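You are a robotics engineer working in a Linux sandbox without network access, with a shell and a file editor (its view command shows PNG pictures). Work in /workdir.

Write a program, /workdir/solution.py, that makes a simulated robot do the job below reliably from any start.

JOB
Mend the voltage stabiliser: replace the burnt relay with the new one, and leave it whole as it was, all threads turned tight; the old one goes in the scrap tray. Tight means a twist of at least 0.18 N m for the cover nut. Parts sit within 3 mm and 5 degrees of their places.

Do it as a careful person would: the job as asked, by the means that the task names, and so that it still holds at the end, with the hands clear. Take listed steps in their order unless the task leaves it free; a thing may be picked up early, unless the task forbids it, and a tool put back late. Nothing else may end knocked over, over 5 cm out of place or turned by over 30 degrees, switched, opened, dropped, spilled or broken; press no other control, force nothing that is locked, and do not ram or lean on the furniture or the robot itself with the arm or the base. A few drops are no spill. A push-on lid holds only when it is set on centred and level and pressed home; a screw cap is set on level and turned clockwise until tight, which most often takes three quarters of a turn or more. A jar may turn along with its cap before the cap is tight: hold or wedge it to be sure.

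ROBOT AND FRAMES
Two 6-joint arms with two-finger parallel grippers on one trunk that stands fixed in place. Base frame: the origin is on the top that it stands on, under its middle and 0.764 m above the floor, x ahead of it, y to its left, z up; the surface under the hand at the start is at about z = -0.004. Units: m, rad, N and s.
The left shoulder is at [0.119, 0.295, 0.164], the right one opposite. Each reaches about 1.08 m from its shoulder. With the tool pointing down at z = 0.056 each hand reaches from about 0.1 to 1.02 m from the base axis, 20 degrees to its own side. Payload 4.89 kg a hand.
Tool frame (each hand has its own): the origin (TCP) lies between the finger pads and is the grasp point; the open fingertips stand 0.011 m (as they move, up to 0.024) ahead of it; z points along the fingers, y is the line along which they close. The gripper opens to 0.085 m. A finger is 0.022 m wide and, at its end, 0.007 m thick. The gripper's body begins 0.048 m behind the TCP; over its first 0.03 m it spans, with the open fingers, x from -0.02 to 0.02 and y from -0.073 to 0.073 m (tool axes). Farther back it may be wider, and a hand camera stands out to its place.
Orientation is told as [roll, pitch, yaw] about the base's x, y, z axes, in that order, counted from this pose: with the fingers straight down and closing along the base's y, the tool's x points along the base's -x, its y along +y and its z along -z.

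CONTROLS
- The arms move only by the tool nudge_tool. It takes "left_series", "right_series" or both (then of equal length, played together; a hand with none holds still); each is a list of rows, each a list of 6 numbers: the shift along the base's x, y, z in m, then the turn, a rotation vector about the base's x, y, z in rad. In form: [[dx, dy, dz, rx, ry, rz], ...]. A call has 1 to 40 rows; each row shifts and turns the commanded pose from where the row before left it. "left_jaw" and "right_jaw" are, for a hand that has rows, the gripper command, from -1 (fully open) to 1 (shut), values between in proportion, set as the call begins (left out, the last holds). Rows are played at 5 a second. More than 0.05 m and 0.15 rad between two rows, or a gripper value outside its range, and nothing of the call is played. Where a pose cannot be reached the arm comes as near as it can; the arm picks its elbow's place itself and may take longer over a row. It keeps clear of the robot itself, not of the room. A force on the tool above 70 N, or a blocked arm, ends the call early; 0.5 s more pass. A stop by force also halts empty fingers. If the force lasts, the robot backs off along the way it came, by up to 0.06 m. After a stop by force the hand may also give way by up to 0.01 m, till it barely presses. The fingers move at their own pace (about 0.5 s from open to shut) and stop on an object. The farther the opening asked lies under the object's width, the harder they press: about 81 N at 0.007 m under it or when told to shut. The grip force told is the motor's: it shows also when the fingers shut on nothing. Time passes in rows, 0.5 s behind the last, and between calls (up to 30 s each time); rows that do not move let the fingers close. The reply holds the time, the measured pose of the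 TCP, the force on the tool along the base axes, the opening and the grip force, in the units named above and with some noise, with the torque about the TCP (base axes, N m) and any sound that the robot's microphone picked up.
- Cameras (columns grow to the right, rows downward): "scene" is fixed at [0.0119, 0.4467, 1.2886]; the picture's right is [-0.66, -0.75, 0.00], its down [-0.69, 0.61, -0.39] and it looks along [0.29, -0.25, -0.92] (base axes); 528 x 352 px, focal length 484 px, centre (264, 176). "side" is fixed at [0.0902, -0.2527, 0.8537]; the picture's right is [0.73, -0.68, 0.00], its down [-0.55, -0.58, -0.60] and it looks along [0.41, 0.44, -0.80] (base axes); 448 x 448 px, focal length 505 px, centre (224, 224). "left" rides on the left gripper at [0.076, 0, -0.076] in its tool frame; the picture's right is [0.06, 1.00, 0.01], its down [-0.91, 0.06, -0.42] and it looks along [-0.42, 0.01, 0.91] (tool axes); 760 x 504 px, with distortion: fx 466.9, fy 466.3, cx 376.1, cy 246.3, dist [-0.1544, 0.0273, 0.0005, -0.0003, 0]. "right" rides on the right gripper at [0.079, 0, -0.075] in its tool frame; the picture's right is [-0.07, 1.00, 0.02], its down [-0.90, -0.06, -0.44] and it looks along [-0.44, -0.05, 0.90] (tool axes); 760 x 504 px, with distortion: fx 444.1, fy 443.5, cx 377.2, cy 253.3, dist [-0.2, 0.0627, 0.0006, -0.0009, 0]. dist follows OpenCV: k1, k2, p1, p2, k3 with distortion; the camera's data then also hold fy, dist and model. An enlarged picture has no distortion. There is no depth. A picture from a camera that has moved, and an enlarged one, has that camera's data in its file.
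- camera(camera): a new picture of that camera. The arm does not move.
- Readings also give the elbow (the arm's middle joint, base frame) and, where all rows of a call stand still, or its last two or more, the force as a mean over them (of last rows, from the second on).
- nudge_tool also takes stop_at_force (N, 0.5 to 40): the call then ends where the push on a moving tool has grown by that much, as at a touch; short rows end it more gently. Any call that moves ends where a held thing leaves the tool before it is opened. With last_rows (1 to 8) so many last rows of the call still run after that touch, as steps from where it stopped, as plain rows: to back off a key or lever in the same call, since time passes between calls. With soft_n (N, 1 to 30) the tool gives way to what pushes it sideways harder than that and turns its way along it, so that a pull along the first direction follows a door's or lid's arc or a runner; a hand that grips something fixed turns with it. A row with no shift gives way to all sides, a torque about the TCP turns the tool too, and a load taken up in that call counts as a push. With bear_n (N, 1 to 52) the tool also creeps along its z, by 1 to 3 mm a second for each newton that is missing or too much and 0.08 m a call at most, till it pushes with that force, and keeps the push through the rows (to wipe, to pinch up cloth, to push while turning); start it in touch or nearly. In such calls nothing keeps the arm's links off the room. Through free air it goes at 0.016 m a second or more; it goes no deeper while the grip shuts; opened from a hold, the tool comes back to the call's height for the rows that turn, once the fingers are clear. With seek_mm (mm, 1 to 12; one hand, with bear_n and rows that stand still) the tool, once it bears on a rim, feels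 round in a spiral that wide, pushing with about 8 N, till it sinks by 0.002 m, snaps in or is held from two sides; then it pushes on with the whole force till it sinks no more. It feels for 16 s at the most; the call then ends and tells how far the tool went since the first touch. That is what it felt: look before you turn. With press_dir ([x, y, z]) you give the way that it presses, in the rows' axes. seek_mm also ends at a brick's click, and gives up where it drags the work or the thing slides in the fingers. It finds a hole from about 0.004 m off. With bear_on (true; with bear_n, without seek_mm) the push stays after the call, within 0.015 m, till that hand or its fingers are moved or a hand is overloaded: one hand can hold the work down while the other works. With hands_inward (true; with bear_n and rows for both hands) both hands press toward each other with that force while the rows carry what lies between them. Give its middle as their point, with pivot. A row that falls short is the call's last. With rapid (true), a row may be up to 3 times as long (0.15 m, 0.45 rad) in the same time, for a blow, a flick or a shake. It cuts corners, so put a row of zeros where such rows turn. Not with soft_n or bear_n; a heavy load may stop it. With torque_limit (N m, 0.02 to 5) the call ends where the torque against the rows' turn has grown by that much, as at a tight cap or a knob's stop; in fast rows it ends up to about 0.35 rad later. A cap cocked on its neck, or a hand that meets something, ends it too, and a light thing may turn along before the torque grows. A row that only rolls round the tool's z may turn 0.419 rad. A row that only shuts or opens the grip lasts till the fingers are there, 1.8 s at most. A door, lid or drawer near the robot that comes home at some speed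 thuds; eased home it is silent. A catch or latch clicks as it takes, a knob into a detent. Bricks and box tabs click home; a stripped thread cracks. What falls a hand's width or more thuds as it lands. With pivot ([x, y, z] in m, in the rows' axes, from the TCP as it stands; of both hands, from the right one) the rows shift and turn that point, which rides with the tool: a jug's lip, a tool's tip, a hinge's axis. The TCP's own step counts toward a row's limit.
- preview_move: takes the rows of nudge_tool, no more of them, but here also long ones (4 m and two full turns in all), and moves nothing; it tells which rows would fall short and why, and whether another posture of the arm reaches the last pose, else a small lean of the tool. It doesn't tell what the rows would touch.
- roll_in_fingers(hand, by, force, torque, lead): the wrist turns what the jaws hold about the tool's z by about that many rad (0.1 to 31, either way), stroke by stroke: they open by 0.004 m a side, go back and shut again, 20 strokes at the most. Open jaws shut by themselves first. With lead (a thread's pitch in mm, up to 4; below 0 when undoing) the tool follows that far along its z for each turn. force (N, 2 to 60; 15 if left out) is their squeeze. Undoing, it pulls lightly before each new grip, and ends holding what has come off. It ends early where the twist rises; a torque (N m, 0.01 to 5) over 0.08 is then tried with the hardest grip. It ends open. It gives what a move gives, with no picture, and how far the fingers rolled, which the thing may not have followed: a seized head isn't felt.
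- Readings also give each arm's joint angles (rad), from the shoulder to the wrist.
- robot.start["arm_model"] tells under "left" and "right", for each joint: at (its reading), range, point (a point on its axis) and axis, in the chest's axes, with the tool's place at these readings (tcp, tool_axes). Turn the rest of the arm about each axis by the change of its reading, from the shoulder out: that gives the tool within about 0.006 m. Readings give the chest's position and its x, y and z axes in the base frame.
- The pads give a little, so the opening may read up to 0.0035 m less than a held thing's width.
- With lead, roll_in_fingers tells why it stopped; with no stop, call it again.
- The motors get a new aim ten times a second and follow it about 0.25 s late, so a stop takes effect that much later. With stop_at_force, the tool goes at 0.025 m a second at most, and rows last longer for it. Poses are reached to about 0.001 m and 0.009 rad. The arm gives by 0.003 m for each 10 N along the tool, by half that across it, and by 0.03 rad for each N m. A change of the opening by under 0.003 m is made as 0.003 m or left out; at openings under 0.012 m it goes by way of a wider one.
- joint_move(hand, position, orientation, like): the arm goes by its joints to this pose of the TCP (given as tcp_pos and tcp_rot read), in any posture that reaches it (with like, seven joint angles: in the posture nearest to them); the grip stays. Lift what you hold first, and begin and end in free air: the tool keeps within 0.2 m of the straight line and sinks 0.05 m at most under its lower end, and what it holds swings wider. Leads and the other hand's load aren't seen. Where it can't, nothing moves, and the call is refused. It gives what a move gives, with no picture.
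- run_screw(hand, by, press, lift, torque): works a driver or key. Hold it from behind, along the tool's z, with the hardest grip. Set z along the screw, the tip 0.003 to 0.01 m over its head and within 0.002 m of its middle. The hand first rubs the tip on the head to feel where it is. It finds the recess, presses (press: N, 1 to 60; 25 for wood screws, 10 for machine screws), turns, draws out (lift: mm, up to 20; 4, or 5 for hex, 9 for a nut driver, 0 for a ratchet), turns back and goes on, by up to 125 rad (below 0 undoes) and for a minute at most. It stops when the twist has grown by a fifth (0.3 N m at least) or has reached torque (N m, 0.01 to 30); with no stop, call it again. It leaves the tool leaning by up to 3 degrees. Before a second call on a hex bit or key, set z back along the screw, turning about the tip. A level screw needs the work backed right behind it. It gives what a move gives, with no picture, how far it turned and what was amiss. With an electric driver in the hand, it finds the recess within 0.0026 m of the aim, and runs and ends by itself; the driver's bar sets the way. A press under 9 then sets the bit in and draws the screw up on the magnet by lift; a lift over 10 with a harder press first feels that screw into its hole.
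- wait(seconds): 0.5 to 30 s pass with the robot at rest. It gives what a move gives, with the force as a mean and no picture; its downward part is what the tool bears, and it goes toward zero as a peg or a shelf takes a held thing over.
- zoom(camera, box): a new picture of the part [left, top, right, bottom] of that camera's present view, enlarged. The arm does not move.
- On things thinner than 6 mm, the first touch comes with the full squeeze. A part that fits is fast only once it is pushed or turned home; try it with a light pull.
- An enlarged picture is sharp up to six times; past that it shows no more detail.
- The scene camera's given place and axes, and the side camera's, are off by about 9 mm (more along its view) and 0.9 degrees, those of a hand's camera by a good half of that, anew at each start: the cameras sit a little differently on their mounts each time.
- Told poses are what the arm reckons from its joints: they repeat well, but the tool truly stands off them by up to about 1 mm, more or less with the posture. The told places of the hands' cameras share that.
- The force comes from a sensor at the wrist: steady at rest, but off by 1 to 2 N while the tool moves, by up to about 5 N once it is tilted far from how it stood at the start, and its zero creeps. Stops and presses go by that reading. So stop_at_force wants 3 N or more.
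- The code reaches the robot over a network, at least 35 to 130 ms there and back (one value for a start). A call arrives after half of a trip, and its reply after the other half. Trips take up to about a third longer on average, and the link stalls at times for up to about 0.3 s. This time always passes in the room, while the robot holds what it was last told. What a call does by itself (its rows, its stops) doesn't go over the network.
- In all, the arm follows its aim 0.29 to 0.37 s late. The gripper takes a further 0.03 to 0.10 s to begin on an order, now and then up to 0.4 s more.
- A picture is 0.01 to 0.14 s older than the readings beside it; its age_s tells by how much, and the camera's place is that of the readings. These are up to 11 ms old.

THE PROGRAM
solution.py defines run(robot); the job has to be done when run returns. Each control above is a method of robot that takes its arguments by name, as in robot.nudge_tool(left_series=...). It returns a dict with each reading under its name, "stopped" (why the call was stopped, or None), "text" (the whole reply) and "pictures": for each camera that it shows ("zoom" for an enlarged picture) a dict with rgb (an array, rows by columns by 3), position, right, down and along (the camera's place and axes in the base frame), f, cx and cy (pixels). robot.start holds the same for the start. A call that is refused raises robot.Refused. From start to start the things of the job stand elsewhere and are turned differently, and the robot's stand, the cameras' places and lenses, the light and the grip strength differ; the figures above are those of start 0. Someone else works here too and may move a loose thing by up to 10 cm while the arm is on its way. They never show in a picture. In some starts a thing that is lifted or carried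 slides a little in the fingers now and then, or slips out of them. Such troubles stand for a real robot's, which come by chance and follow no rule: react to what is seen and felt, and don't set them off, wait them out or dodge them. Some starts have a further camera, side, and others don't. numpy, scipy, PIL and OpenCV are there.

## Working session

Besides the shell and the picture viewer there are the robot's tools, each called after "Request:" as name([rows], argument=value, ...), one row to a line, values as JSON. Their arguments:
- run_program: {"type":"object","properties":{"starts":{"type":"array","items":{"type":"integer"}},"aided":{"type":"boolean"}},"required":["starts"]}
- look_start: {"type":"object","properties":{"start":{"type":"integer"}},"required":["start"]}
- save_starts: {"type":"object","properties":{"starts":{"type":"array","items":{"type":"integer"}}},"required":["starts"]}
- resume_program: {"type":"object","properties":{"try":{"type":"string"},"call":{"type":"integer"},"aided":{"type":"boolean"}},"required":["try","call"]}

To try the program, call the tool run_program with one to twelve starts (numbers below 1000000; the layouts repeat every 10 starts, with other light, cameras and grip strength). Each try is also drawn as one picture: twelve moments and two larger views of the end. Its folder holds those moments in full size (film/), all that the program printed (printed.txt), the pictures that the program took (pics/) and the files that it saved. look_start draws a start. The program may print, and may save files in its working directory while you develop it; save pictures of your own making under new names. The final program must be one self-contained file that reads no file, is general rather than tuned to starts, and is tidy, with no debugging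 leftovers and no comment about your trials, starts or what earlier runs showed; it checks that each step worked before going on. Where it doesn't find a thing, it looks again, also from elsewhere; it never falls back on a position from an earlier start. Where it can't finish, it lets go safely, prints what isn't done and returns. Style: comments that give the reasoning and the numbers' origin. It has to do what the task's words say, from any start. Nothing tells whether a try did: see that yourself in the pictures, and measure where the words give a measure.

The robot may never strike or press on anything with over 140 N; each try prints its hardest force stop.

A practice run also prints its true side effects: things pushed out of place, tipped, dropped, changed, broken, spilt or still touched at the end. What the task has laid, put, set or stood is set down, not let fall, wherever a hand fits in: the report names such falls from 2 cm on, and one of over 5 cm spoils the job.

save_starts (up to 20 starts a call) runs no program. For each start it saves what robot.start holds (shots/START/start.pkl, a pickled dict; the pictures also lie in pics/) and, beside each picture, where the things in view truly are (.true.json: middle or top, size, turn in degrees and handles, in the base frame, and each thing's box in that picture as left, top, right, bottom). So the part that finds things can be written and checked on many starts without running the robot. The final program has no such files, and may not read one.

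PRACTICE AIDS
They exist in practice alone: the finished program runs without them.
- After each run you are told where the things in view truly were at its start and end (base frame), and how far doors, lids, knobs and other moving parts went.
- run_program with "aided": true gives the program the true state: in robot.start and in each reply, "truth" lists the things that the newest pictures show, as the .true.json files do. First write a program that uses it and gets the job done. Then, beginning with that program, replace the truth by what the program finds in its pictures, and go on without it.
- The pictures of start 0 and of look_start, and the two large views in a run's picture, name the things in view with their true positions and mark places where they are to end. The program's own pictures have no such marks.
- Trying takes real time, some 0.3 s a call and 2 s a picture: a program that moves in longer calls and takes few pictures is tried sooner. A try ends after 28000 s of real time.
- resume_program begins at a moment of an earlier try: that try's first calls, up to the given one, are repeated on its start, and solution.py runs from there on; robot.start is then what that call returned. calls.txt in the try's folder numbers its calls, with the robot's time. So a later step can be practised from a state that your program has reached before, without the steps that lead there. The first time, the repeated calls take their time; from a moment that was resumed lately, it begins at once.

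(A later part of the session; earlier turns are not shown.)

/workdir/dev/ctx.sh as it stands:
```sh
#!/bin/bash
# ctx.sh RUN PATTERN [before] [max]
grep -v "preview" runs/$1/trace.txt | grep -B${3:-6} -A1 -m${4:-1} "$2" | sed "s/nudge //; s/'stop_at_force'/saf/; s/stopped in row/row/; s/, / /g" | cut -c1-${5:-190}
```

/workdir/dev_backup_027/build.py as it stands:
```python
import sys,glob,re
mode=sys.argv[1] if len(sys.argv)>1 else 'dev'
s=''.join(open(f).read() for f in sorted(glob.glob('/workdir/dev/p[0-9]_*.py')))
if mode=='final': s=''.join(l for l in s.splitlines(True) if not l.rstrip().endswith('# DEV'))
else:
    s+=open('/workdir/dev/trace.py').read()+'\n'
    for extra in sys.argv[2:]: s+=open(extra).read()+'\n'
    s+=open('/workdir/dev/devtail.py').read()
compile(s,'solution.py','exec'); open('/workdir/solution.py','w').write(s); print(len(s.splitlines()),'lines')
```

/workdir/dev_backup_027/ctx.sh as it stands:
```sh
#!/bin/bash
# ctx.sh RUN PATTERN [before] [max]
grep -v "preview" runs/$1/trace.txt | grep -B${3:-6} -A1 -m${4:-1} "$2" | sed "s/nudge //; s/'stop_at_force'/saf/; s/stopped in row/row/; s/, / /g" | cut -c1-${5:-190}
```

```bash
cd /workdir && grep -v preview runs/039_start41/trace.txt | sed "s/nudge //; s/'stop_at_force'/saf/; s/stopped in row/row/; s/, / /g" | tail -85 | cut -c1-190
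```

```text
#383 t693 l [0.3479 0.1824 0.1257] [-0.003 -0.749 -1.534] F [-0.9 2.0 -3.9] T [-0.58 -0.12 0.07] w 0.0 28.2   
#384 t694 l [0.3479 0.1824 0.1257] [-0.003 -0.749 -1.534] F [-0.7 2.1 -4.2] T [-0.61 -0.1 0.05] w 0.0 28.7   
#385 t696 l [0.3477 0.1823 0.1006] [-0.003 -0.749 -1.534] F [-1.3 1.8 -3.9] T [-0.56 -0.18 0.12] w 0.0 28.4 {saf: 6}  
#386 t698 l [0.3482 0.1828 0.0949] [-0.001 -0.749 -1.534] F [-0.5 1.5 -3.5] T [-0.54 -0.14 0.08] w 0.0 29.0 {saf: 4} row 5 (left hand): TOUCH 
#387 t700 l [0.3481 0.1823 0.0947] [-0.005 -0.749 -1.534] F [-5.5 6.4 9.6] T [-0.57 -0.06 0.07] w 0.0 28.8   
#388 t701 l [0.3481 0.1823 0.0946] [-0.001 -0.749 -1.536] F [-6.3 8.8 16.4] T [-0.58 -0.05 0.06] w 0.0 28.7   
#389 t703 r [0.4394 0.1176 0.1142] [0.002 -0.002 1.569] F [-0.9 0.0 0.4] T [0.01 -0.13 -0.02] w 0.0248 38.9 {saf: 6}  OTHER [-6.2 8.9 16.8]
#390 t704 r [0.4396 0.1177 0.1089] [0.002 -0.002 1.569] F [-0.1 0.1 1.6] T [0.05 -0.12 0.01] w 0.0248 38.8 {saf: 4} row 5 (right hand): TOUCH 
#391 t710 r [0.4401 0.1176 0.1028] [0.002 0.002 1.571] F [-0.8 -0.8 2.0] T [-0.04 -0.13 0.02] w 0.0248 39.0 {'bear_n': 8 'seek_mm': 4} the right tool went since the first touch: [0.0 0.0 0.0
#392 t712 l [0.3486 0.1823 0.0947] [-0.003 -0.749 -1.534] F [-5.9 6.1 10.1] T [-0.55 -0.06 0.06] w 0.0 29.4   
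#393 t713 l [0.3486 0.1823 0.0946] [-0.001 -0.749 -1.536] F [-6.9 8.7 16.0] T [-0.61 -0.08 0.1] w 0.0 28.9   
#394 t716 r [0.4398 0.119 0.1029] [-0.002 0.001 -2.684] F [-1.1 -0.3 0.6] T [0.03 -0.16 -0.02] w 0.0374 0.0 {'right_jaw': 0.106}  OTHER [-5.9 8.7 16.5]
#395 t721 r [0.4401 0.1187 0.1025] [0.0 0.0 -0.365] F [-0.8 -0.7 3.1] T [0.06 -0.12 0.02] w 0.0248 18.7 {'torque_limit': 0.2 'right_jaw': 0.48}  OTHER [-5.5 8.6 16.1]
#396 t724 r [0.4402 0.1186 0.1021] [0.0 -0.002 -2.683] F [-0.6 0.2 0.4] T [-0.02 -0.08 0.0] w 0.0381 0.0 {'right_jaw': 0.106}  OTHER [-5.3 8.8 16.3]
#397 t728 r [0.4402 0.1185 0.1017] [0.002 -0.002 -0.357] F [-0.2 0.0 0.1] T [0.02 -0.09 0.01] w 0.0245 17.7 {'torque_limit': 0.2 'right_jaw': 0.48}  OTHER [-4.8 8.1 16.1]
#398 t732 r [0.4401 0.1187 0.1015] [0.002 -0.004 -2.681] F [-0.4 -0.2 0.4] T [0.01 -0.04 0.0] w 0.0385 0.1 {'right_jaw': 0.106}  OTHER [-4.8 8.4 15.8]
#399 t736 r [0.4402 0.1185 0.1011] [0.001 0.0 -0.358] F [0.2 0.7 0.7] T [-0.08 -0.03 0.02] w 0.0248 17.9 {'torque_limit': 0.2 'right_jaw': 0.48}  OTHER [-4.2 8.1 16.1]
#400 t740 r [0.44 0.1186 0.101] [0.0 0.002 -2.684] F [-0.5 0.1 0.0] T [-0.02 -0.08 0.0] w 0.0381 0.0 {'right_jaw': 0.106}  OTHER [-4.1 8.1 16.0]
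#401 t744 r [0.4404 0.1184 0.1004] [0.001 0.002 -0.36] F [-0.2 0.0 1.6] T [0.04 -0.09 0.04] w 0.0245 18.3 {'torque_limit': 0.2 'right_jaw': 0.48}  OTHER [-4.0 8.1 16.2]
#402 t748 r [0.4403 0.1185 0.1002] [0.001 0.0 -2.684] F [-0.1 0.0 0.5] T [0.01 -0.02 0.01] w 0.0374 0.1 {'right_jaw': 0.106}  OTHER [-3.9 8.1 15.8]
#403 t751 r [0.4403 0.1184 0.0999] [0.004 0.0 -0.358] F [0.5 0.5 0.6] T [-0.03 0.02 0.03] w 0.0248 18.5 {'torque_limit': 0.2 'right_jaw': 0.48}  OTHER [-3.7 7.8 16.1]
#404 t755 r [0.4402 0.1185 0.0996] [0.0 0.002 -2.684] F [0.0 0.4 -0.2] T [-0.06 -0.01 0.02] w 0.0381 0.0 {'right_jaw': 0.106}  OTHER [-3.6 7.6 15.8]
#405 t759 r [0.4403 0.1184 0.0991] [0.002 0.002 -0.355] F [-0.8 0.0 0.6] T [0.01 -0.17 0.02] w 0.0248 17.8 {'torque_limit': 0.2 'right_jaw': 0.48}  OTHER [-3.6 7.8 16.0]
#406 t763 r [0.4402 0.1184 0.0994] [-0.002 0.0 -2.683] F [-0.2 -0.2 0.4] T [0.03 -0.04 0.01] w 0.0381 0.0 {'right_jaw': 0.106}  OTHER [-3.2 7.4 15.6]
#407 t767 r [0.4403 0.1184 0.0986] [0.002 -0.002 -0.361] F [-0.5 -0.2 3.8] T [0.0 -0.08 0.01] w 0.0245 18.2 {'torque_limit': 0.2 'right_jaw': 0.48}  OTHER [-3.0 7.2 15.6]
#408 t771 r [0.4398 0.1183 0.0982] [-0.002 0.0 -2.677] F [-0.4 0.7 0.2] T [-0.1 -0.05 0.0] w 0.0374 0.1 {'right_jaw': 0.106}  OTHER [-3.3 7.7 15.4]
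#409 t775 r [0.4403 0.1183 0.0978] [0.0 0.0 -0.358] F [-0.3 -0.6 0.4] T [0.03 -0.11 0.02] w 0.0248 18.6 {'torque_limit': 0.2 'right_jaw': 0.48}  OTHER [-3.0 7.3 15.6]
#410 t778 r [0.4406 0.1184 0.0976] [0.0 -0.002 -2.682] F [-1.0 -0.3 1.2] T [0.04 -0.14 0.02] w 0.0381 0.0 {'right_jaw': 0.106}  OTHER [-2.9 7.3 15.5]
#411 t782 r [0.4403 0.1184 0.0972] [0.002 -0.002 -0.358] F [-0.3 -0.4 0.6] T [-0.05 0.02 0.05] w 0.0241 18.4 {'torque_limit': 0.2 'right_jaw': 0.48}  OTHER [-3.0 7.6 15.5]
#412 t786 r [0.4403 0.1185 0.0978] [-0.002 0.0 -2.682] F [-0.5 0.1 0.6] T [-0.03 -0.09 0.0] w 0.0385 0.1 {'right_jaw': 0.106}  OTHER [-2.8 7.2 15.7]
#413 t788 r [0.4403 0.1183 0.0979] [0.0 0.0 -2.979] F [1.0 2.0 0.6] T [-0.34 -0.17 0.12] w 0.0248 38.4 {'right_jaw': 1.0}  OTHER [-3.3 7.4 16.5]
#414 t790 r [0.4403 0.1184 0.0978] [0.001 0.0 3.006] F [0.0 1.3 1.5] T [0.06 -0.3 0.18] w 0.0248 38.9 {'right_jaw': 1.0}  OTHER [-2.9 7.3 15.6]
#415 t792 r [0.4404 0.1184 0.0978] [0.003 0.0 2.709] F [-2.2 -0.9 4.2] T [0.24 -0.37 0.27] w 0.0248 38.6 {'right_jaw': 1.0}  OTHER [-2.7 7.1 16.0]
#416 t793 r [0.4404 0.1185 0.0977] [0.002 0.0 2.411] F [-2.8 -1.7 4.9] T [-0.02 -0.11 0.32] w 0.0248 38.6 {'right_jaw': 1.0}  OTHER [-2.5 7.0 14.9]
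#417 t795 r [0.4404 0.1185 0.0976] [0.002 0.0 2.112] F [0.9 0.9 2.5] T [-0.17 0.1 0.39] w 0.0248 38.6 {'right_jaw': 1.0}  OTHER [-2.9 7.0 15.3]
   twists 0.0 [0.12 0.18 0.27 0.32 0.39] gap 0.0
#418 t797 r [0.4404 0.1185 0.0976] [0.002 0.0 2.101] F [-0.6 0.1 0.5] T [-0.03 -0.09 0.01] w 0.0367 0.0 {'right_jaw': 0.134}  OTHER [-2.6 6.8 15.4]
#419 t799 l [0.3473 0.2105 0.1221] [-0.003 -0.749 -1.534] F [-1.5 1.4 -3.7] T [-0.5 -0.19 0.11] w 0.0 28.3   
#421 t804 l [0.4497 0.5803 0.36] [0.0 0.0 0.004] F [-1.1 0.2 -1.0] T [-0.02 -0.18 -0.01] w 0.0 27.9   
#422 t806 r [0.44 0.1182 0.1421] [0.002 0.0 2.101] F [-0.5 0.0 -0.2] T [0.0 -0.09 0.0] w 0.0367 0.0   
#424 t808 r [0.44 0.1182 0.142] [0.002 0.0 2.101] F [-0.3 -0.1 -0.2] T [0.02 -0.05 -0.01] w 0.0367 0.0   
#425 t810 r [0.44 0.1182 0.1421] [0.002 0.0 2.101] F [-0.2 0.0 -0.3] T [-0.01 -0.03 0.0] w 0.0847 0.1 {'right_jaw': -1.0}  
#426 t813 r [0.4332 0.1044 0.2362] [-0.003 -0.096 -3.124] F [-0.9 0.3 0.2] T [-0.04 -0.15 0.01] w 0.0847 0.1   
#429 t818 r [0.3716 0.0792 0.2358] [0.0 -0.105 1.26] F [-0.4 -0.4 0.0] T [0.07 -0.06 0.0] w 0.0847 0.0   
#432 t822 r [0.3687 0.1452 0.236] [-0.002 -0.1 -0.64] F [-0.4 -0.4 0.3] T [0.06 -0.08 0.01] w 0.0847 0.1   
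   refit cover 0.77 239 @[401 113  46] tilt 0 ERR [-0.2  0.4 -0.4] yaw -0.2 truetilt 0
   refit nut 0.81 112 @[440 118  78] tilt 0 ERR [-0.1  0.2  0. ] yaw 4.5 truetilt 0
== done: screw the nut tight 822.4
#435 t829 r [0.3611 -0.2003 0.3592] [0.0 0.002 1.569] F [0.0 1.3 0.2] T [-0.18 -0.01 -0.02] w 0.0847 0.1   
#437 t834 r [0.4344 0.1026 0.2347] [-0.005 -0.1 -3.126] F [-0.7 -0.2 1.1] T [0.01 -0.14 0.01] w 0.0847 0.0   
#440 t839 r [0.3732 0.0774 0.2347] [0.0 -0.099 1.258] F [0.1 -0.2 0.0] T [0.03 0.02 -0.02] w 0.0847 0.1   
#443 t844 r [0.3687 0.1429 0.2348] [0.002 -0.099 -0.637] F [-1.5 0.1 0.7] T [-0.02 -0.23 0.03] w 0.0847 0.1   
   refit cover 0.76 234 @[401 113  46] tilt 0 ERR [-0.2  0.4 -0.1] yaw -0.2 truetilt 0
   refit nut 0.81 114 @[440 118  78] tilt 0 ERR [-0.2  0.2  0.4] yaw 5.5 truetilt 0
#446 t846 r [0.3687 0.1428 0.2348] [0.002 -0.099 -0.637] F [-1.5 -0.2 0.5] T [0.02 -0.23 0.04] w 0.0847 0.0   
#447 t848 r [0.3687 0.1428 0.2349] [0.002 -0.1 -0.644] F [-1.1 -0.2 0.9] T [0.02 -0.17 0.03] w 0.0385 0.1 {'right_jaw': 0.106}  
#448 t854 r [0.4393 0.1171 0.142] [0.0 0.0 1.749] F [-1.0 0.6 0.9] T [-0.12 -0.16 0.01] w 0.0385 0.1   
#450 t859 l [0.3472 0.1813 0.1261] [-0.002 -0.754 -1.353] F [-1.1 1.5 -3.6] T [-0.48 -0.21 0.06] w 0.0 28.1   
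#451 t860 l [0.3472 0.1814 0.1261] [-0.002 -0.754 -1.353] F [-1.0 1.9 -3.6] T [-0.52 -0.19 0.04] w 0.0 28.5   
#452 t862 l [0.3477 0.181 0.1005] [-0.002 -0.754 -1.353] F [-0.7 1.4 -2.8] T [-0.4 -0.16 0.04] w 0.0 28.4 {saf: 6}  
#453 t864 l [0.3476 0.181 0.0947] [-0.002 -0.754 -1.353] F [-1.4 1.5 -2.6] T [-0.48 -0.22 0.08] w 0.0 29.3 {saf: 4} row 6 (left hand): TOUCH 
#454 t866 l [0.3476 0.1809 0.0945] [-0.003 -0.752 -1.353] F [-6.3 6.6 10.5] T [-0.41 -0.09 0.04] w 0.0 29.1   
#455 t867 l [0.3476 0.181 0.0943] [-0.003 -0.756 -1.355] F [-8.8 7.4 17.6] T [-0.5 -0.07 0.04] w 0.0 28.4   
   glance nut 0.70 30 @[440 118  78] tilt 0 ERR [0.1 0.1 0.4] yaw 4.9 truetilt 0
#457 t870 r [0.439 0.1171 0.0972] [0.0 0.0 1.749] F [-0.6 0.3 1.0] T [-0.06 -0.09 0.01] w 0.0385 0.0 {saf: 6}  OTHER [-8.7 7.6 18.0]
#458 t871 r [0.4391 0.1172 0.0973] [-0.002 0.0 1.749] F [-0.6 0.3 0.9] T [-0.08 -0.09 0.0] w 0.0385 0.0   OTHER [-8.4 7.2 17.9]
#460 t873 r [0.4402 0.1169 0.0974] [-0.004 0.002 1.789] F [2.2 -0.8 0.2] T [0.02 -0.14 -0.25] w 0.0245 38.9 {'right_jaw': 1.0}  OTHER [-8.5 6.8 18.0]
#462 t875 r [0.4402 0.1169 0.0974] [-0.005 0.0 1.841] F [2.0 -0.9 0.9] T [-0.23 -0.14 -0.22] w 0.0245 38.3 {'right_jaw': 1.0}  OTHER [-8.0 6.4 17.6]
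#464 t876 r [0.4403 0.1171 0.0974] [-0.002 0.005 1.895] F [3.9 -2.6 0.9] T [-0.28 -0.17 -0.19] w 0.0245 38.8 {'right_jaw': 1.0}  OTHER [-8.5 6.0 17.6]
#466 t878 r [0.4404 0.1171 0.0974] [-0.002 0.002 1.946] F [3.1 -3.1 1.5] T [-0.3 -0.09 -0.2] w 0.0245 38.2 {'right_jaw': 1.0}  OTHER [-8.2 6.4 17.7]
#468 t880 r [0.4404 0.1171 0.0974] [-0.002 0.005 1.995] F [4.3 -3.3 1.2] T [-0.21 0.14 -0.18] w 0.0241 38.6 {'right_jaw': 1.0}  OTHER [-8.2 6.7 17.6]
#470 t882 r [0.4404 0.1172 0.0974] [-0.004 0.007 2.047] F [4.5 -2.2 0.6] T [-0.1 -0.39 -0.19] w 0.0241 38.7 {'right_jaw': 1.0}  OTHER [-8.7 7.0 18.1]
#472 t884 r [0.4404 0.1172 0.0974] [-0.004 0.005 2.096] F [2.4 -3.1 1.7] T [-0.37 -0.21 -0.2] w 0.0241 39.1 {'right_jaw': 1.0}  OTHER [-8.1 6.3 17.4]
#474 t886 r [0.4405 0.1172 0.0974] [-0.002 0.002 2.148] F [2.6 -4.3 2.9] T [-0.2 -0.17 -0.19] w 0.0241 39.0 {'right_jaw': 1.0}  OTHER [-8.0 6.4 17.2]
#476 t887 r [0.4405 0.1173 0.0974] [-0.002 0.003 2.196] F [3.8 -3.4 0.6] T [0.04 -0.28 -0.22] w 0.0241 39.0 {'right_jaw': 1.0}  OTHER [-8.0 6.1 17.6]
#478 t889 r [0.4405 0.1173 0.0973] [-0.002 0.007 2.248] F [6.1 -1.4 0.7] T [-0.14 -0.26 -0.19] w 0.0241 38.7 {'right_jaw': 1.0}  OTHER [-8.1 6.5 18.2]
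#480 t891 r [0.4405 0.1174 0.0973] [-0.002 0.005 2.299] F [5.8 -1.4 0.7] T [-0.32 -0.15 -0.17] w 0.0241 38.6 {'right_jaw': 1.0}  OTHER [-8.3 6.0 18.2]
#482 t893 r [0.4405 0.1174 0.0973] [-0.002 0.003 2.344] F [5.9 -2.0 0.5] T [-0.32 0.05 -0.2] w 0.0241 38.6 {'right_jaw': 1.0}  OTHER [-8.2 6.2 17.9]
#484 t894 r [0.439 0.1186 0.0974] [0.0 -0.005 2.353] F [-0.3 0.2 0.4] T [-0.03 -0.05 0.0] w 0.036 0.0 {'right_jaw': 0.151}  OTHER [-8.0 6.0 17.8]
#485 t896 l [0.3417 0.2092 0.1216] [-0.002 -0.752 -1.353] F [-1.1 1.4 -4.0] T [-0.52 -0.23 0.06] w 0.0 28.2   
#487 t902 l [0.4504 0.58 0.3601] [0.003 0.007 -0.003] F [-1.2 0.2 -0.3] T [-0.02 -0.19 0.01] w 0.0 28.8   
#488 t904 r [0.439 0.1185 0.142] [0.0 -0.005 2.353] F [-0.2 0.1 0.0] T [-0.03 -0.05 0.01] w 0.036 0.1   
#490 t908 r [0.3594 -0.1997 0.3601] [0.007 0.002 1.574] F [-1.1 0.4 0.1] T [-0.06 -0.14 0.01] w 0.036 0.0   
The stabiliser is mended.
cpu 62.916833626
```

```bash
cd /workdir && python dev/build.py dev && cat dev/trace.py dev/devtail.py | head -90; cat dev/tr.sh
```

```text
1809 lines

# ---- development tracing
import builtins as _b
_LOG = open('trace.txt', 'w', buffering=1)
def print(*a, **k): _b.print(*a, file=_LOG)
class _Trace:
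    def __init__(s, robot):
        s._r = robot; s.start = dict(robot.start); s.Refused = robot.Refused; s.n = 0; s.truth = {}; s.log=[]
        if 'arm_model' not in s.start: s.start['arm_model'] = _ARM_MODEL
        s._take(robot.start)
    def _take(s, rep):
        for x in rep.get('truth') or []: s.truth[x['name']] = x
    def __getattr__(s, name):
        f = getattr(s._r, name)
        def call(**kw):
            try: rep = f(**kw)
            except s.Refused as e:
                print('REFUSED', name, e); raise
            s.n += 1; s._take(rep)
            if name in ('camera','zoom'):
                s.log.append({'n':s.n,'name':name,'kw':kw,**{k:v for k,v in rep.items() if k not in('pictures','text')}})
                return rep
            if name == 'preview_move':
                print('#%d preview'%s.n, rep['text'][:110]); return rep
            h = 'left' if 'left_series' in kw or kw.get('hand')=='left' else 'right'
            o = {k:(round(v,3) if isinstance(v,float) else v) for k,v in kw.items() if 'series' not in k and k!='hand'}
            ex = [l for l in rep['text'].split('\n') if not l.startswith(('left_','right_','chest','clock','right joints','left joints'))]
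            ex = ' | '.join(ex).replace('the force on the tool changed by as much as was asked; the commanded pose now lies on the row\'s line, as far along as the tool got','TOUCH')
            print('#%d t%.0f %s %s'%(s.n,rep['clock'],name[:5],h[0]), rep[h+'_tcp_pos'], rep[h+'_tcp_rot'], 'F', rep[h+'_force'], 'T', rep[h+'_wrist_torque'], 'w', rep[h+'_gripper_width'], rep[h+'_finger_force'], o or '', ex, ('OTHER %s' % f2) if np.linalg.norm(f2 := rep[('right' if h == 'left' else 'left') + '_force']) > 5 else '')
            return rep
        return call
_ARM_MODEL = {'left': {'at': [-0.44, -0.15586, 0.00017, 1.78826, 1.63171, 1.57149, -0.43947], 'range': [[-2.96706, 2.96706], [-1.65806, 1.95477], [0.0, 0.0], [0.03491, 2.86234], [-1.15192, 4.76475], [-2.96706, 2.96706], [-3.05433, 3.05433]], 'point': [[0.06, 0.42, 0.0], [0.1188, 0.2951, 0.0], [0.1188, 0.2951, 0.0], [0.0033, 0.3856, 0.4199], [0.3572, 0.5522, 0.3958], [0.4114, 0.4373, 0.3958], [0.5017, 0.48, 0.2957]], 'axis': [[0.0, 0.0, -1.0], [-0.426, 0.9047, 0.0], [0.0, 0.0, 0.0], [-0.426, 0.9047, 0.0], [0.426, -0.9047, 0.0], [0.9047, 0.426, -0.0006], [0.0008, -0.0004, 1.0]], 'slides': [False, False, False, False, False, False, False], 'tcp': [0.5016, 0.48, 0.1537], 'tool_axes': [[-1.0, -0.0005, 0.0008], [-0.0005, 1.0, 0.0004], [-0.0008, 0.0004, -1.0]]}, 'right': {'at': [0.54, 0.17942, 0.0, 1.54985, 1.72857, 1.57097, 0.53931], 'range': [[-2.96706, 2.96706], [-1.65806, 1.95477], [0.0, 0.0], [0.03491, 2.86234], [-1.15192, 4.76475], [-2.96706, 2.96706], [-3.05433, 3.05433]], 'point': [[0.06, -0.42, 0.0], [-0.0109, -0.3016, 0.0], [-0.0109, -0.3016, 0.0], [0.1215, -0.375, 0.4182], [0.4535, -0.176, 0.3563], [0.3882, -0.0671, 0.3563], [0.4739, -0.0157, 0.2563]], 'axis': [[0.0, 0.0, 1.0], [-0.5141, 0.8577, 0.0], [0.0, 0.0, 0.0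], [-0.5141, 0.8577, 0.0], [0.5141, -0.8577, 0.0], [-0.8577, -0.5141, 0.0007], [-0.0005, -0.0005, -1.0]], 'slides': [False, False, False, False, False, False, False], 'tcp': [0.4738, -0.0158, 0.1142], 'tool_axes': [[-1.0, -0.0007, 0.0005], [-0.0007, 1.0, -0.0005], [-0.0005, -0.0005, -1.0]]}}

_T = [None]
def check(t):
    """error against the truth, in mm and degrees"""
    r = _T[0]
    names = {'box':'stabiliser cover','cover':'stabiliser cover','chassis':'stabiliser chassis','nut':'cover nut','tray':'scrap tray'}
    tr = r.truth.get(names.get(t.name, t.name))
    lo, hi = t.shape.corners.min(0), t.shape.corners.max(0)
    if t.shape is CHASSIS: lo[2] = 0
    c = t.world((lo+hi)/2); me = '@%s tilt %.0f' % ((c*1000).round().astype(int), np.degrees(tilt(t.frame)))
    if not tr: return me
    yaw = heading(t.frame[:,0]) if tilt(t.frame) < 1 else heading(-t.frame[:,2])
    return me + ' ERR %s yaw %.1f truetilt %s' % (((c-tr['centre'])*1000).round(1), (np.degrees(yaw)-tr['yaw']+90) % 180-90, tr['tilt'])
_D = []
def dump(j):
    import pickle, traceback, sys
    print('      at', ' > '.join('%s:%d' % (f.name, f.lineno) for f in traceback.extract_tb(sys.exc_info()[2])[1:]))
    _D.append({'n': _T[0].n, 'table': j.table, 'clutter': j.clutter, 'correction': j.correction.copy(), 'mount': j.mount, 'readings': {k: v for k, v in j.readings.items() if k != 'pictures'},
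               'things': [(t.name, t.frame, t.scale, t.shape.corners if t.name == 'leaflet' else None) for t in j.things], 'truth': dict(_T[0].truth),
               'arms': [(a.aim, a.load and a.load.name, a.grip) for a in (j.left, j.right)]})
    pickle.dump(_D, open('dump.pkl', 'wb'))
_run = run
def run(robot):
    import pickle, traceback, time
    np.set_printoptions(suppress=True, linewidth=200)
    _T[0] = robot = _Trace(robot)
    try: _run(robot)
    except Exception: print(traceback.format_exc()); raise
    finally:
        pickle.dump(robot.log, open('log.pkl','wb')); print('cpu', time.process_time())
        L = [l.strip()[:110] for l in open('trace.txt') if l.startswith(('Setback','Not done','The stab','FORCED'))]; _b.print(' | '.join(L[:4]+L[4:][-2:]))
#!/bin/bash
# tr.sh RUN  : the trace without the plain calls
grep -v '^#' runs/$1/trace.txt | uniq | cut -c1-${2:-170}
```

Request:
run_program(starts=[70,71,72,73,74,75,76,77,78,79,87,97], aided=true)

```text
start 70: the program ran to its end; ended at 806 s after 412 calls; force stops 0; side effects: none; picture: runs/040_start70/film.png
truly, at the start (base frame, m): stabiliser chassis middle [0.413, 0.147, 0.042], turned -110.0 degrees; stabiliser cover middle [0.412, 0.147, 0.052], turned -110.0 degrees; new relay middle [0.314, -0.081, 0.009], turned -75.0 degrees; cover nut middle [0.451, 0.133, 0.084], turned -110.0 degrees; scrap top [0.364, 0.345, 0.0], turned -91.0 degrees; stabiliser leaflet middle [0.688, 0.032, 0.128], turned -90.0 degrees; white lamp wire middle [0.777, 0.795, 0.206]; scrap tray middle [0.364, 0.345, 0.01], turned -91.0 degrees
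truly, at the end (base frame, m): stabiliser chassis middle [0.413, 0.146, 0.042], turned -112.0 degrees; stabiliser cover middle [0.414, 0.146, 0.052], turned -112.0 degrees; new relay middle [0.384, 0.111, 0.04], turned 68.0 degrees; cover nut middle [0.451, 0.131, 0.084], turned 113.0 degrees; burnt relay middle [0.365, 0.347, 0.021], turned -100.0 degrees; scrap top [0.364, 0.345, 0.0], turned -91.0 degrees; white lamp wire middle [0.777, 0.795, 0.206]; scrap tray middle [0.364, 0.345, 0.01], turned -91.0 degrees
The stabiliser is mended.

start 71: the program ran to its end; ended at 924 s after 492 calls; force stops 0; side effects: none; picture: runs/040_start71/film.png
truly, at the start (base frame, m): stabiliser chassis middle [0.401, 0.114, 0.036], turned -83.0 degrees; stabiliser cover middle [0.401, 0.114, 0.046], turned -83.0 degrees; new relay middle [0.321, -0.072, 0.004], turned -105.0 degrees; cover nut middle [0.441, 0.118, 0.079], turned -109.0 degrees; scrap top [0.28, 0.369, -0.005], turned -70.0 degrees; scrap tray middle [0.28, 0.369, 0.005], turned -70.0 degrees; stabiliser leaflet middle [0.661, 0.241, 0.123], turned -84.0 degrees
truly, at the end (base frame, m): stabiliser chassis middle [0.4, 0.112, 0.036], turned -84.0 degrees; stabiliser cover middle [0.401, 0.111, 0.046], turned -84.0 degrees; new relay middle [0.39, 0.068, 0.035], turned -84.0 degrees; cover nut middle [0.44, 0.116, 0.078], turned -125.0 degrees; burnt relay middle [0.279, 0.369, 0.016], turned -113.0 degrees; scrap top [0.28, 0.369, -0.005], turned -70.0 degrees; white lamp wire middle [0.73, 0.823, 0.201]
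The stabiliser is mended.

start 72: the program ran to its end; ended at 1104 s after 584 calls; force stops 0; side effects: none; picture: runs/040_start72/film.png
truly, at the start (base frame, m): stabiliser chassis middle [0.423, 0.108, 0.043], turned -108.0 degrees; stabiliser cover middle [0.423, 0.108, 0.053], turned -108.0 degrees; new relay middle [0.309, -0.086, 0.01], turned -104.0 degrees; cover nut middle [0.463, 0.095, 0.086], turned -108.0 degrees; scrap top [0.373, 0.336, 0.0], turned -85.0 degrees; stabiliser leaflet middle [0.685, -0.006, 0.129], turned -106.0 degrees; scrap tray middle [0.373, 0.336, 0.01], turned -85.0 degrees
truly, at the end (base frame, m): stabiliser chassis middle [0.415, 0.105, 0.043], turned -112.0 degrees; stabiliser cover middle [0.416, 0.104, 0.053], turned -112.0 degrees; new relay middle [0.385, 0.069, 0.041], turned 68.0 degrees; cover nut middle [0.454, 0.089, 0.086], turned -17.0 degrees; burnt relay middle [0.374, 0.336, 0.022], turned -99.0 degrees; scrap top [0.373, 0.336, 0.0], turned -85.0 degrees; scrap tray middle [0.373, 0.336, 0.01], turned -85.0 degrees
Setback: the nut slipped out of the fingers. | Setback: the new relay slipped out of the fingers. | Setback: the cover slid in the fingers. | The stabiliser is mended.

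start 73: the program ran to its end; ended at 990 s after 503 calls; force stops 0; side effects: none; picture: runs/040_start73/film.png
truly, at the start (base frame, m): stabiliser chassis middle [0.35, 0.203, 0.041], turned -79.0 degrees; stabiliser cover middle [0.35, 0.203, 0.051], turned -79.0 degrees; new relay middle [0.297, -0.048, 0.01], turned -88.0 degrees; cover nut middle [0.389, 0.21, 0.083], turned -79.0 degrees; scrap top [0.208, 0.375, 0.001], turned -76.0 degrees; scrap tray middle [0.208, 0.375, 0.012], turned -76.0 degrees
truly, at the end (base frame, m): stabiliser chassis middle [0.35, 0.204, 0.041], turned -80.0 degrees; stabiliser cover middle [0.351, 0.203, 0.051], turned -80.0 degrees; new relay middle [0.343, 0.16, 0.039], turned -79.0 degrees; cover nut middle [0.389, 0.211, 0.083], turned 27.0 degrees; burnt relay middle [0.208, 0.373, 0.022], turned -179.0 degrees; scrap top [0.208, 0.375, 0.001], turned -76.0 degrees; white lamp wire middle [0.64, 0.889, 0.207]; old tape strip middle [0.277, -0.363, -0.001]
Setback: the new relay is no longer where it was. | The stabiliser is mended.

start 74: the program ran to its end; ended at 815 s after 419 calls; force stops 0; side effects: none; picture: runs/040_start74/film.png
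truly, at the start (base frame, m): stabiliser chassis middle [0.322, 0.217, 0.045], turned -115.0 degrees; stabiliser cover middle [0.322, 0.217, 0.055], turned -115.0 degrees; new relay middle [0.281, -0.044, 0.011], turned -95.0 degrees; cover nut middle [0.36, 0.199, 0.088], turned -115.0 degrees; scrap tray middle [0.202, 0.388, 0.013], turned -91.0 degrees; stabiliser leaflet middle [0.642, 0.111, 0.13], turned -64.0 degrees
truly, at the end (base frame, m): stabiliser chassis middle [0.322, 0.214, 0.045], turned -115.0 degrees; stabiliser cover middle [0.323, 0.214, 0.055], turned -115.0 degrees; new relay middle [0.29, 0.179, 0.042], turned 65.0 degrees; cover nut middle [0.36, 0.196, 0.088], turned 93.0 degrees; burnt relay middle [0.208, 0.39, 0.024], turned 175.0 degrees; scrap top [0.202, 0.388, 0.001], turned -91.0 degrees; white lamp wire middle [0.659, 0.898, 0.207]
The stabiliser is mended.

start 75: the program ran to its end; ended at 813 s after 414 calls; force stops 0; side effects: none; picture: runs/040_start75/film.png
truly, at the start (base frame, m): stabiliser chassis middle [0.307, 0.16, 0.036], turned -71.0 degrees; stabiliser cover middle [0.307, 0.16, 0.046], turned -71.0 degrees; new relay middle [0.278, -0.096, 0.004], turned -49.0 degrees; cover nut middle [0.345, 0.173, 0.078], turned -154.0 degrees; scrap top [0.213, 0.376, -0.005], turned -70.0 degrees; scrap tray middle [0.213, 0.376, 0.005], turned -70.0 degrees; stabiliser leaflet middle [0.521, 0.197, 0.123], turned -68.0 degrees; white lamp wire middle [0.572, 0.853, 0.201]
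truly, at the end (base frame, m): stabiliser chassis middle [0.31, 0.158, 0.036], turned -72.0 degrees; stabiliser cover middle [0.311, 0.159, 0.046], turned -72.0 degrees; new relay middle [0.31, 0.114, 0.034], turned 108.0 degrees; cover nut middle [0.348, 0.171, 0.077], turned 77.0 degrees; burnt relay middle [0.208, 0.379, 0.016], turned 149.0 degrees; scrap top [0.213, 0.376, -0.005], turned -70.0 degrees; white lamp wire middle [0.572, 0.853, 0.201]
The stabiliser is mended.

start 76: the program ran to its end; ended at 923 s after 456 calls; force stops 1, the hardest at 70 N; side effects: none; picture: runs/040_start76/film.png
truly, at the start (base frame, m): stabiliser chassis middle [0.313, 0.0, 0.039], turned -64.0 degrees; stabiliser cover middle [0.313, 0.0, 0.049], turned -64.0 degrees; new relay middle [0.187, -0.133, 0.007], turned -95.0 degrees; cover nut middle [0.348, 0.018, 0.08], turned -64.0 degrees; scrap top [0.326, 0.288, -0.002], turned -101.0 degrees; stabiliser leaflet middle [0.531, -0.105, 0.127], turned -106.0 degrees; scrap tray middle [0.326, 0.288, 0.009], turned -101.0 degrees; white lamp wire middle [0.843, 0.596, 0.205]
truly, at the end (base frame, m): stabiliser chassis middle [0.315, 0.0, 0.039], turned -64.0 degrees; stabiliser cover middle [0.316, 0.0, 0.049], turned -64.0 degrees; new relay middle [0.321, -0.044, 0.038], turned -63.0 degrees; cover nut middle [0.351, 0.018, 0.08], turned 153.0 degrees; burnt relay middle [0.326, 0.288, 0.019], turned -94.0 degrees; scrap top [0.326, 0.288, -0.002], turned -101.0 degrees; stabiliser leaflet middle [0.531, -0.105, 0.127], turned -106.0 degrees; white lamp wire middle [0.843, 0.596, 0.205]; taped tail of the lead middle [0.636, 0.735, -0.003]
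The stabiliser is mended.

start 77: the program ran to its end; ended at 951 s after 461 calls; force stops 0; side effects: none; picture: runs/040_start77/film.png
truly, at the start (base frame, m): stabiliser chassis middle [0.428, 0.08, 0.044], turned -94.0 degrees; stabiliser cover middle [0.428, 0.08, 0.054], turned -94.0 degrees; new relay middle [0.321, -0.063, 0.013], turned -92.0 degrees; cover nut middle [0.467, 0.077, 0.087], turned 11.0 degrees; scrap top [0.373, 0.353, 0.004], turned -70.0 degrees; stabiliser leaflet middle [0.637, -0.025, 0.133], turned -84.0 degrees; scrap tray middle [0.373, 0.353, 0.015], turned -70.0 degrees
truly, at the end (base frame, m): stabiliser chassis middle [0.43, 0.076, 0.044], turned -97.0 degrees; stabiliser cover middle [0.431, 0.075, 0.054], turned -97.0 degrees; new relay middle [0.412, 0.036, 0.043], turned -97.0 degrees; cover nut middle [0.469, 0.071, 0.085], turned 47.0 degrees; burnt relay middle [0.372, 0.354, 0.025], turned -84.0 degrees; scrap top [0.374, 0.353, 0.004], turned -70.0 degrees; stabiliser leaflet middle [0.637, -0.025, 0.133], turned -84.0 degrees; scrap tray middle [0.374, 0.353, 0.015], turned -70.0 degrees
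The stabiliser is mended.

start 78: the program ran to its end; ended at 953 s after 482 calls; force stops 0; side effects: none; picture: runs/040_start78/film.png
truly, at the start (base frame, m): stabiliser chassis middle [0.45, 0.085, 0.044], turned -126.0 degrees; stabiliser cover middle [0.45, 0.085, 0.054], turned -126.0 degrees; new relay middle [0.305, -0.128, 0.012], turned -73.0 degrees; cover nut middle [0.482, 0.062, 0.086], turned 49.0 degrees; scrap top [0.432, 0.3, 0.003], turned -115.0 degrees; scrap tray middle [0.432, 0.3, 0.014], turned -115.0 degrees; stabiliser leaflet middle [0.698, 0.003, 0.131], turned -85.0 degrees
truly, at the end (base frame, m): stabiliser chassis middle [0.449, 0.091, 0.044], turned -126.0 degrees; stabiliser cover middle [0.449, 0.091, 0.054], turned -126.0 degrees; new relay middle [0.412, 0.065, 0.042], turned -127.0 degrees; cover nut middle [0.481, 0.068, 0.085], turned 32.0 degrees; burnt relay middle [0.432, 0.3, 0.024], turned -126.0 degrees; scrap top [0.432, 0.3, 0.003], turned -115.0 degrees
Setback: the new relay is no longer where it was. | The stabiliser is mended.

start 79: the program ran to its end; ended at 984 s after 490 calls; force stops 0; side effects: none; picture: runs/040_start79/film.png
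truly, at the start (base frame, m): stabiliser chassis middle [0.39, 0.149, 0.039], turned -80.0 degrees; stabiliser cover middle [0.39, 0.149, 0.049], turned -80.0 degrees; new relay middle [0.335, -0.039, 0.005], turned -107.0 degrees; cover nut middle [0.431, 0.156, 0.083], turned 88.0 degrees; scrap top [0.271, 0.387, -0.005], turned -89.0 degrees; stabiliser leaflet middle [0.677, 0.198, 0.124], turned -88.0 degrees; scrap tray middle [0.271, 0.387, 0.006], turned -89.0 degrees; white lamp wire middle [0.775, 0.81, 0.202]; taped tail of the lead middle [0.576, 0.879, -0.006]
truly, at the end (base frame, m): stabiliser chassis middle [0.39, 0.148, 0.039], turned -80.0 degrees; stabiliser cover middle [0.391, 0.147, 0.049], turned -80.0 degrees; new relay middle [0.384, 0.101, 0.037], turned -79.0 degrees; cover nut middle [0.431, 0.155, 0.082], turned 114.0 degrees; burnt relay middle [0.272, 0.387, 0.018], turned -179.0 degrees; scrap top [0.271, 0.387, -0.005], turned -89.0 degrees; white lamp wire middle [0.775, 0.81, 0.202]; scrap tray middle [0.271, 0.387, 0.006], turned -89.0 degrees
Setback: the cover is no longer where it was. | The stabiliser is mended.

start 87: the program ran to its end; ended at 1094 s after 579 calls; force stops 0; side effects: none; picture: runs/040_start87/film.png
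truly, at the start (base frame, m): stabiliser chassis middle [0.428, 0.08, 0.044], turned -94.0 degrees; stabiliser cover middle [0.428, 0.08, 0.054], turned -94.0 degrees; new relay middle [0.321, -0.063, 0.013], turned -92.0 degrees; cover nut middle [0.467, 0.077, 0.087], turned 11.0 degrees; scrap top [0.373, 0.353, 0.004], turned -70.0 degrees; stabiliser leaflet middle [0.637, -0.025, 0.133], turned -84.0 degrees; scrap tray middle [0.373, 0.353, 0.015], turned -70.0 degrees; white lamp wire middle [0.897, 0.694, 0.21]
truly, at the end (base frame, m): stabiliser chassis middle [0.426, 0.081, 0.044], turned -94.0 degrees; stabiliser cover middle [0.427, 0.08, 0.054], turned -94.0 degrees; new relay middle [0.41, 0.04, 0.043], turned -94.0 degrees; cover nut middle [0.465, 0.079, 0.085], turned 77.0 degrees; burnt relay middle [0.371, 0.353, 0.025], turned -105.0 degrees; scrap top [0.373, 0.353, 0.004], turned -70.0 degrees; stabiliser leaflet middle [0.637, -0.025, 0.133], turned -84.0 degrees; scrap tray middle [0.373, 0.353, 0.015], turned -70.0 degrees
Setback: the cover slipped out of the fingers. | Setback: the cover slipped out of the fingers. | Setback: the cover slipped out of the fingers. | The stabiliser is mended.

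start 97: the program ran to its end; ended at 947 s after 469 calls; force stops 0; side effects: none; picture: runs/040_start97/film.png
truly, at the start (base frame, m): stabiliser chassis middle [0.428, 0.08, 0.044], turned -94.0 degrees; stabiliser cover middle [0.428, 0.08, 0.054], turned -94.0 degrees; new relay middle [0.321, -0.063, 0.013], turned -92.0 degrees; cover nut middle [0.467, 0.077, 0.087], turned 11.0 degrees; scrap top [0.373, 0.353, 0.004], turned -70.0 degrees; stabiliser leaflet middle [0.637, -0.025, 0.133], turned -84.0 degrees; scrap tray middle [0.373, 0.353, 0.015], turned -70.0 degrees
truly, at the end (base frame, m): stabiliser chassis middle [0.424, 0.024, 0.044], turned -93.0 degrees; stabiliser cover middle [0.425, 0.023, 0.054], turned -93.0 degrees; cover nut middle [0.463, 0.022, 0.085], turned 54.0 degrees; burnt relay middle [0.375, 0.353, 0.025], turned -104.0 degrees; scrap top [0.374, 0.353, 0.004], turned -70.0 degrees; stabiliser leaflet middle [0.637, -0.025, 0.133], turned -84.0 degrees; scrap tray middle [0.374, 0.353, 0.015], turned -70.0 degrees
The stabiliser is mended.
```

```bash
cd /workdir && dev/tr.sh 040_start97 130 | head -70
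```

```text
   calibration [   0.  -287.7 2614.1   -2.    -6.9   -4.    -5.8] 0.81 [630, 320, 144, 68, 33, 8, 542, 263, 154, 49, 24, 435, 209,
   box 0.89 0.9663416613135877 @[425  86  48] tilt 0 ERR [-2.8  5.6 -6. ] yaw -0.4 truetilt 0
   tray 0.80 @[370 361   9] tilt 0 ERR [-2.9  8.2 -5.8] yaw -0.4 truetilt 0
   calibration [-3.7 -3.  -8.5 -2.3 -5.1 -3.8  0.2] 0.83 [320, 68, 8, 0, 0, 0, 0, 0, 0, 207, 46, 16, 10, 29, 10, 19, 0, 258, 89, 1
   box 0.89 0.9673383165751985 @[428  80  54] tilt 0 ERR [ 0.2 -0.2  0.1] yaw -0.4 truetilt 0
   tray 0.81 @[373 356  15] tilt 0 ERR [-0.5  3.   0.2] yaw -0.7 truetilt 0
== done: find the things 58.5
   refit new relay 0.72 183 @[321 -63  14] tilt 90 ERR [ 0.3 -0.2  1.2] yaw 0.3 truetilt 90
   glance new relay 0.79 75 @[321 -63  14] tilt 90 ERR [ 0.3 -0.3  1.2] yaw -0.1 truetilt 90
   refit new relay 0.70 174 @[282 -65  13] tilt 90 ERR [0.3 0.3 0.1] yaw 0.0 truetilt 90
   glance new relay 0.78 53 @[283 -66  13] tilt 90 ERR [ 0.8 -1.1  0.1] yaw -0.4 truetilt 90
   refit new relay 0.67 96 @[279 -60  21] tilt 0 ERR [0.1 0.1 0.2] yaw 0.0 truetilt 0
== done: stand the new relay up 181.5
   refit cover 0.79 233 @[429  80  54] tilt 0 ERR [ 0.6 -0.3  0.1] yaw -0.3 truetilt 0
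   refit nut 0.75 99 @[468  77  87] tilt 0 ERR [ 0.6 -0.4 -0. ] yaw 77.4 truetilt 0
   glance nut 0.75 33 @[468  77  87] tilt 0 ERR [ 0.6 -0.3 -0. ] yaw 75.2 truetilt 0
   refit nut 0.83 117 @[477 240  10] tilt 0 ERR [ 0.8 -1.3  1.5] yaw 12.1 truetilt 0
== done: take the nut off 368.2
   refit cover 0.81 257 @[429  78  54] tilt 0 ERR [ 0.4 -0.7  0.1] yaw 0.5 truetilt 0
   glance cover 0.84 86 @[429  78  54] tilt 0 ERR [ 0.3 -0.9  0.1] yaw 0.6 truetilt 0
   refit cover 0.72 209 @[206  62  48] tilt 0 ERR [-0.  -0.7 -0.3] yaw 0.6 truetilt 0
== done: take the cover off 427.9
   tray 0.80 @[374 353  15] tilt 0 ERR [ 1.3 -0.5  0.2] yaw 0.7 truetilt 0
   refit chassis 0.84 566 @[429  79  44] tilt 0 ERR [ 0.9 -0.   0.3] yaw 0.5 truetilt 0
   tray 0.80 @[374 353  15] tilt 0 ERR [0.3 0.4 0.2] yaw 0.1 truetilt 0
   refit burnt relay 0.53 62 @[376 353  26] tilt 0 ERR [ 1.2 -0.4  1. ] yaw -0.1 truetilt 0
== done: put the burnt relay in the scrap tray 540.8
   refit chassis 0.27 -35 @[427  75  45] tilt 0 ERR [ 2.7 51.   0.6] yaw 0.4 truetilt 0
   searched chassis 0.83 550 @[424  24  44] tilt 0 ERR [ 0.4 -0.3  0.3] yaw 0.4 truetilt 0
   refit chassis 0.84 610 @[424  24  45] tilt 0 ERR [ 0.3 -0.2  0.6] yaw 0.4 truetilt 0
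   refit new relay 0.64 88 @[279 -60  21] tilt 0 ERR [0.1 0.1 0.2] yaw 0.2 truetilt 0
   glance new relay 0.70 45 @[279 -59  21] tilt 0 ERR [0.  0.7 0.2] yaw -0.0 truetilt 0
   grip new relay 0.73 33 moved 0.2 was @[408 -18  88] tilt 0 ERR [-0.2 -0.5  0. ] yaw 0.4 truetilt 0
   refit chassis 0.84 574 @[424  24  44] tilt 0 ERR [ 0.2 -0.2  0.4] yaw 0.4 truetilt 0
   refit new relay 0.88 113 @[408 -17  43] tilt 0 ERR [-0.1 -0.5  0.7] yaw 1.9 truetilt 0
== done: plug the new relay in 644.7
   refit chassis 0.85 569 @[424  24  45] tilt 0 ERR [ 0.1 -0.3  0.5] yaw 0.4 truetilt 0
   refit cover 0.73 213 @[206  62  48] tilt 0 ERR [-0.  -0.5 -0.3] yaw 0.6 truetilt 0
   glance cover 0.86 91 @[206  62  48] tilt 0 ERR [ 0.1 -0.9 -0.3] yaw 0.6 truetilt 0
   grip cover 0.83 58 moved -0.2 was @[425  24 159] tilt 0 ERR [ 0.5 -0.3 -0.1] yaw 0.4 truetilt 0
   refit cover 0.79 250 @[424  24  54] tilt 0 ERR [ 0.3 -0.2 -0. ] yaw 0.5 truetilt 0
== done: put the cover on 724.4
   refit cover 0.78 243 @[424  24  54] tilt 0 ERR [ 0.4 -0.2 -0.2] yaw 0.5 truetilt 0
   refit nut 0.80 110 @[477 240   8] tilt 0 ERR [ 0.6 -1.1  0.2] yaw 14.2 truetilt 0
   glance nut 0.82 38 @[477 240   8] tilt 0 ERR [ 1.  -0.8  0.2] yaw 17.0 truetilt 0
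   grip nut 0.98 30 moved 0.5 was @[463  22 127] tilt 0 ERR [-0.1 -0.5 -0.4] yaw 15.0 truetilt 0
   twists 0.0 [0.05 0.11] gap 0.0
   twists 0.03 [0.21 0.3  0.35 0.39] gap 0.0
   refit cover 0.77 222 @[425  23  54] tilt 0 ERR [ 0.4 -0.3  0.1] yaw 0.3 truetilt 0
   refit nut 0.78 106 @[464  22  86] tilt 0 ERR [ 0.5 -0.4  0.8] yaw 60.7 truetilt 0
== done: screw the nut tight 939.9
The stabiliser is mended.
cpu 74.623284799
```

```bash
cd /workdir && dev/ctx.sh 040_start87 "Setback" 5 3 230; echo; dev/ctx.sh 040_start76 "passed its limit" 4 1 230
```

```text
#194 t370 r [0.4236 0.0803 0.1523] [0.004 -0.005 1.491] F [-0.8 -0.6 0.4] T [0.07 -0.1 0.02] w 0.0308 0.1  head pan tilt: [0.298 1.03] 
   glance cover 0.83 68 @[430  78  54] tilt 0 ERR [ 0.6 -0.6  0.1] yaw -0.4 truetilt 0
#196 t373 r [0.424 0.0802 0.1065] [0.0 0.001 1.491] F [-0.3 0.2 0.2] T [-0.03 -0.02 0.02] w 0.0308 0.1 {saf: 6} head pan tilt: [0.298 1.03] 
#197 t374 r [0.4238 0.0803 0.1066] [-0.002 0.001 1.491] F [-1.4 0.3 0.2] T [0.24 -0.19 0.11] w 0.0128 49.7 {'right_jaw': 1.0} head pan tilt: [0.298 1.03] 
#198 t376 r [0.4238 0.0805 0.157] [-0.002 0.001 1.491] F [-0.2 -0.6 -0.6] T [0.08 -0.03 -0.01] w 0.0 40.2  head pan tilt: [0.298 1.03] | row 6 (right hand): the held thing left the tool; the commanded pose is now the measured one 
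Setback: the cover slipped out of the fingers.
      at take_cover_off:1587 > stand_aside:1402 > take:1390 > lift:1222 > withdraw:998 > go:228 > play:216
--
#225 t424 r [0.4243 0.0817 0.1518] [0.0 -0.001 1.493] F [-0.4 -0.4 0.4] T [0.03 -0.05 0.02] w 0.03 0.0  head pan tilt: [0.298 1.03] 
   glance cover 0.84 70 @[430  80  54] tilt 0 ERR [ 0.7 -0.5 -0.2] yaw -0.5 truetilt 0
#227 t426 r [0.4248 0.0822 0.1068] [0.0 -0.001 1.493] F [0.1 -0.6 0.4] T [0.09 0.03 0.02] w 0.03 0.1 {saf: 6} head pan tilt: [0.298 1.03] 
#228 t428 r [0.4244 0.0821 0.1068] [0.002 -0.001 1.494] F [-0.5 -0.2 0.7] T [0.1 -0.07 0.04] w 0.0128 49.6 {'right_jaw': 1.0} head pan tilt: [0.298 1.03] 
#229 t430 r [0.4243 0.0821 0.1591] [-0.002 -0.003 1.493] F [-0.6 -0.7 -0.6] T [0.08 -0.07 0.01] w 0.0 37.4  head pan tilt: [0.298 1.03] | row 6 (right hand): the held thing left the tool; the commanded pose is now the measured one
Setback: the cover slipped out of the fingers.
      at take_cover_off:1587 > stand_aside:1402 > take:1390 > lift:1222 > withdraw:998 > go:228 > play:216
--
   glance cover 0.86 74 @[204  62  48] tilt 0 ERR [ 0.5  0.2 -0.2] yaw -0.4 truetilt 0
#403 t749 r [0.1998 0.0606 0.1006] [0.004 0.002 2.014] F [-0.4 0.0 -0.1] T [0.0 -0.05 0.02] w 0.0304 0.0 {saf: 6} head pan tilt: [0.298 1.03] 
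#404 t750 r [0.1997 0.0606 0.1006] [0.002 0.0 2.014] F [-1.0 -0.5 1.0] T [-0.09 -0.08 0.02] w 0.0128 50.2 {'right_jaw': 1.0} head pan tilt: [0.298 1.03] 
#405 t752 r [0.1996 0.0601 0.1303] [0.004 0.002 2.014] F [-0.6 -0.6 -3.1] T [0.08 -0.07 0.01] w 0.0128 49.9  head pan tilt: [0.298 1.03] 
#407 t755 r [0.3289 0.0736 0.1924] [0.003 -0.002 1.698] F [-0.9 -0.1 -0.6] T [0.01 -0.11 0.0] w 0.0 39.9  head pan tilt: [0.298 1.03] | row 7 (right hand): the held thing left the tool; the commanded pose is now the measured one 
Setback: the cover slipped out of the fingers.
      at put_cover_on:1595 > fetch:1416 > approach:972 > travel:945 > go:228 > play:216

#59 t96 r [0.1867 -0.1284 0.0224] [0.0 -0.002 1.485] F [0.1 0.8 0.2] T [-0.09 0.03 0.01] w 0.0319 86.7 {'right_jaw': 1.0}  
#60 t97 r [0.1866 -0.1286 0.0524] [0.0 -0.002 1.485] F [-0.7 0.5 -0.4] T [-0.06 -0.07 0.0] w 0.0319 86.7   
#62 t106 r [0.1987 -0.1609 0.0525] [-0.001 0.0 -0.611] F [-0.6 0.1 0.1] T [-0.02 -0.07 0.01] w 0.0319 86.8   
#63 t108 r [0.1989 -0.1606 0.0274] [-0.001 0.0 -0.611] F [0.0 0.5 -0.2] T [-0.05 0.03 0.02] w 0.0319 86.6 {saf: 6}  
#64 t110 r [0.199 -0.1597 0.0224] [-0.001 0.0 -0.611] F [-0.2 -0.1 -0.7] T [0.01 0.0 0.01] w 0.0319 86.9 {saf: 4} stops so far: 1 the hardest at 70 N | row 5 (right hand): the force on the tool passed its limit at 70 N (the readin
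#65 t112 r [0.199 -0.1597 0.0223] [-0.001 0.0 -0.611] F [0.3 0.3 -0.3] T [-0.04 0.05 0.01] w 0.0505 0.2 {'right_jaw': -0.174} stops so far: 1 the hardest at 70 N 
```

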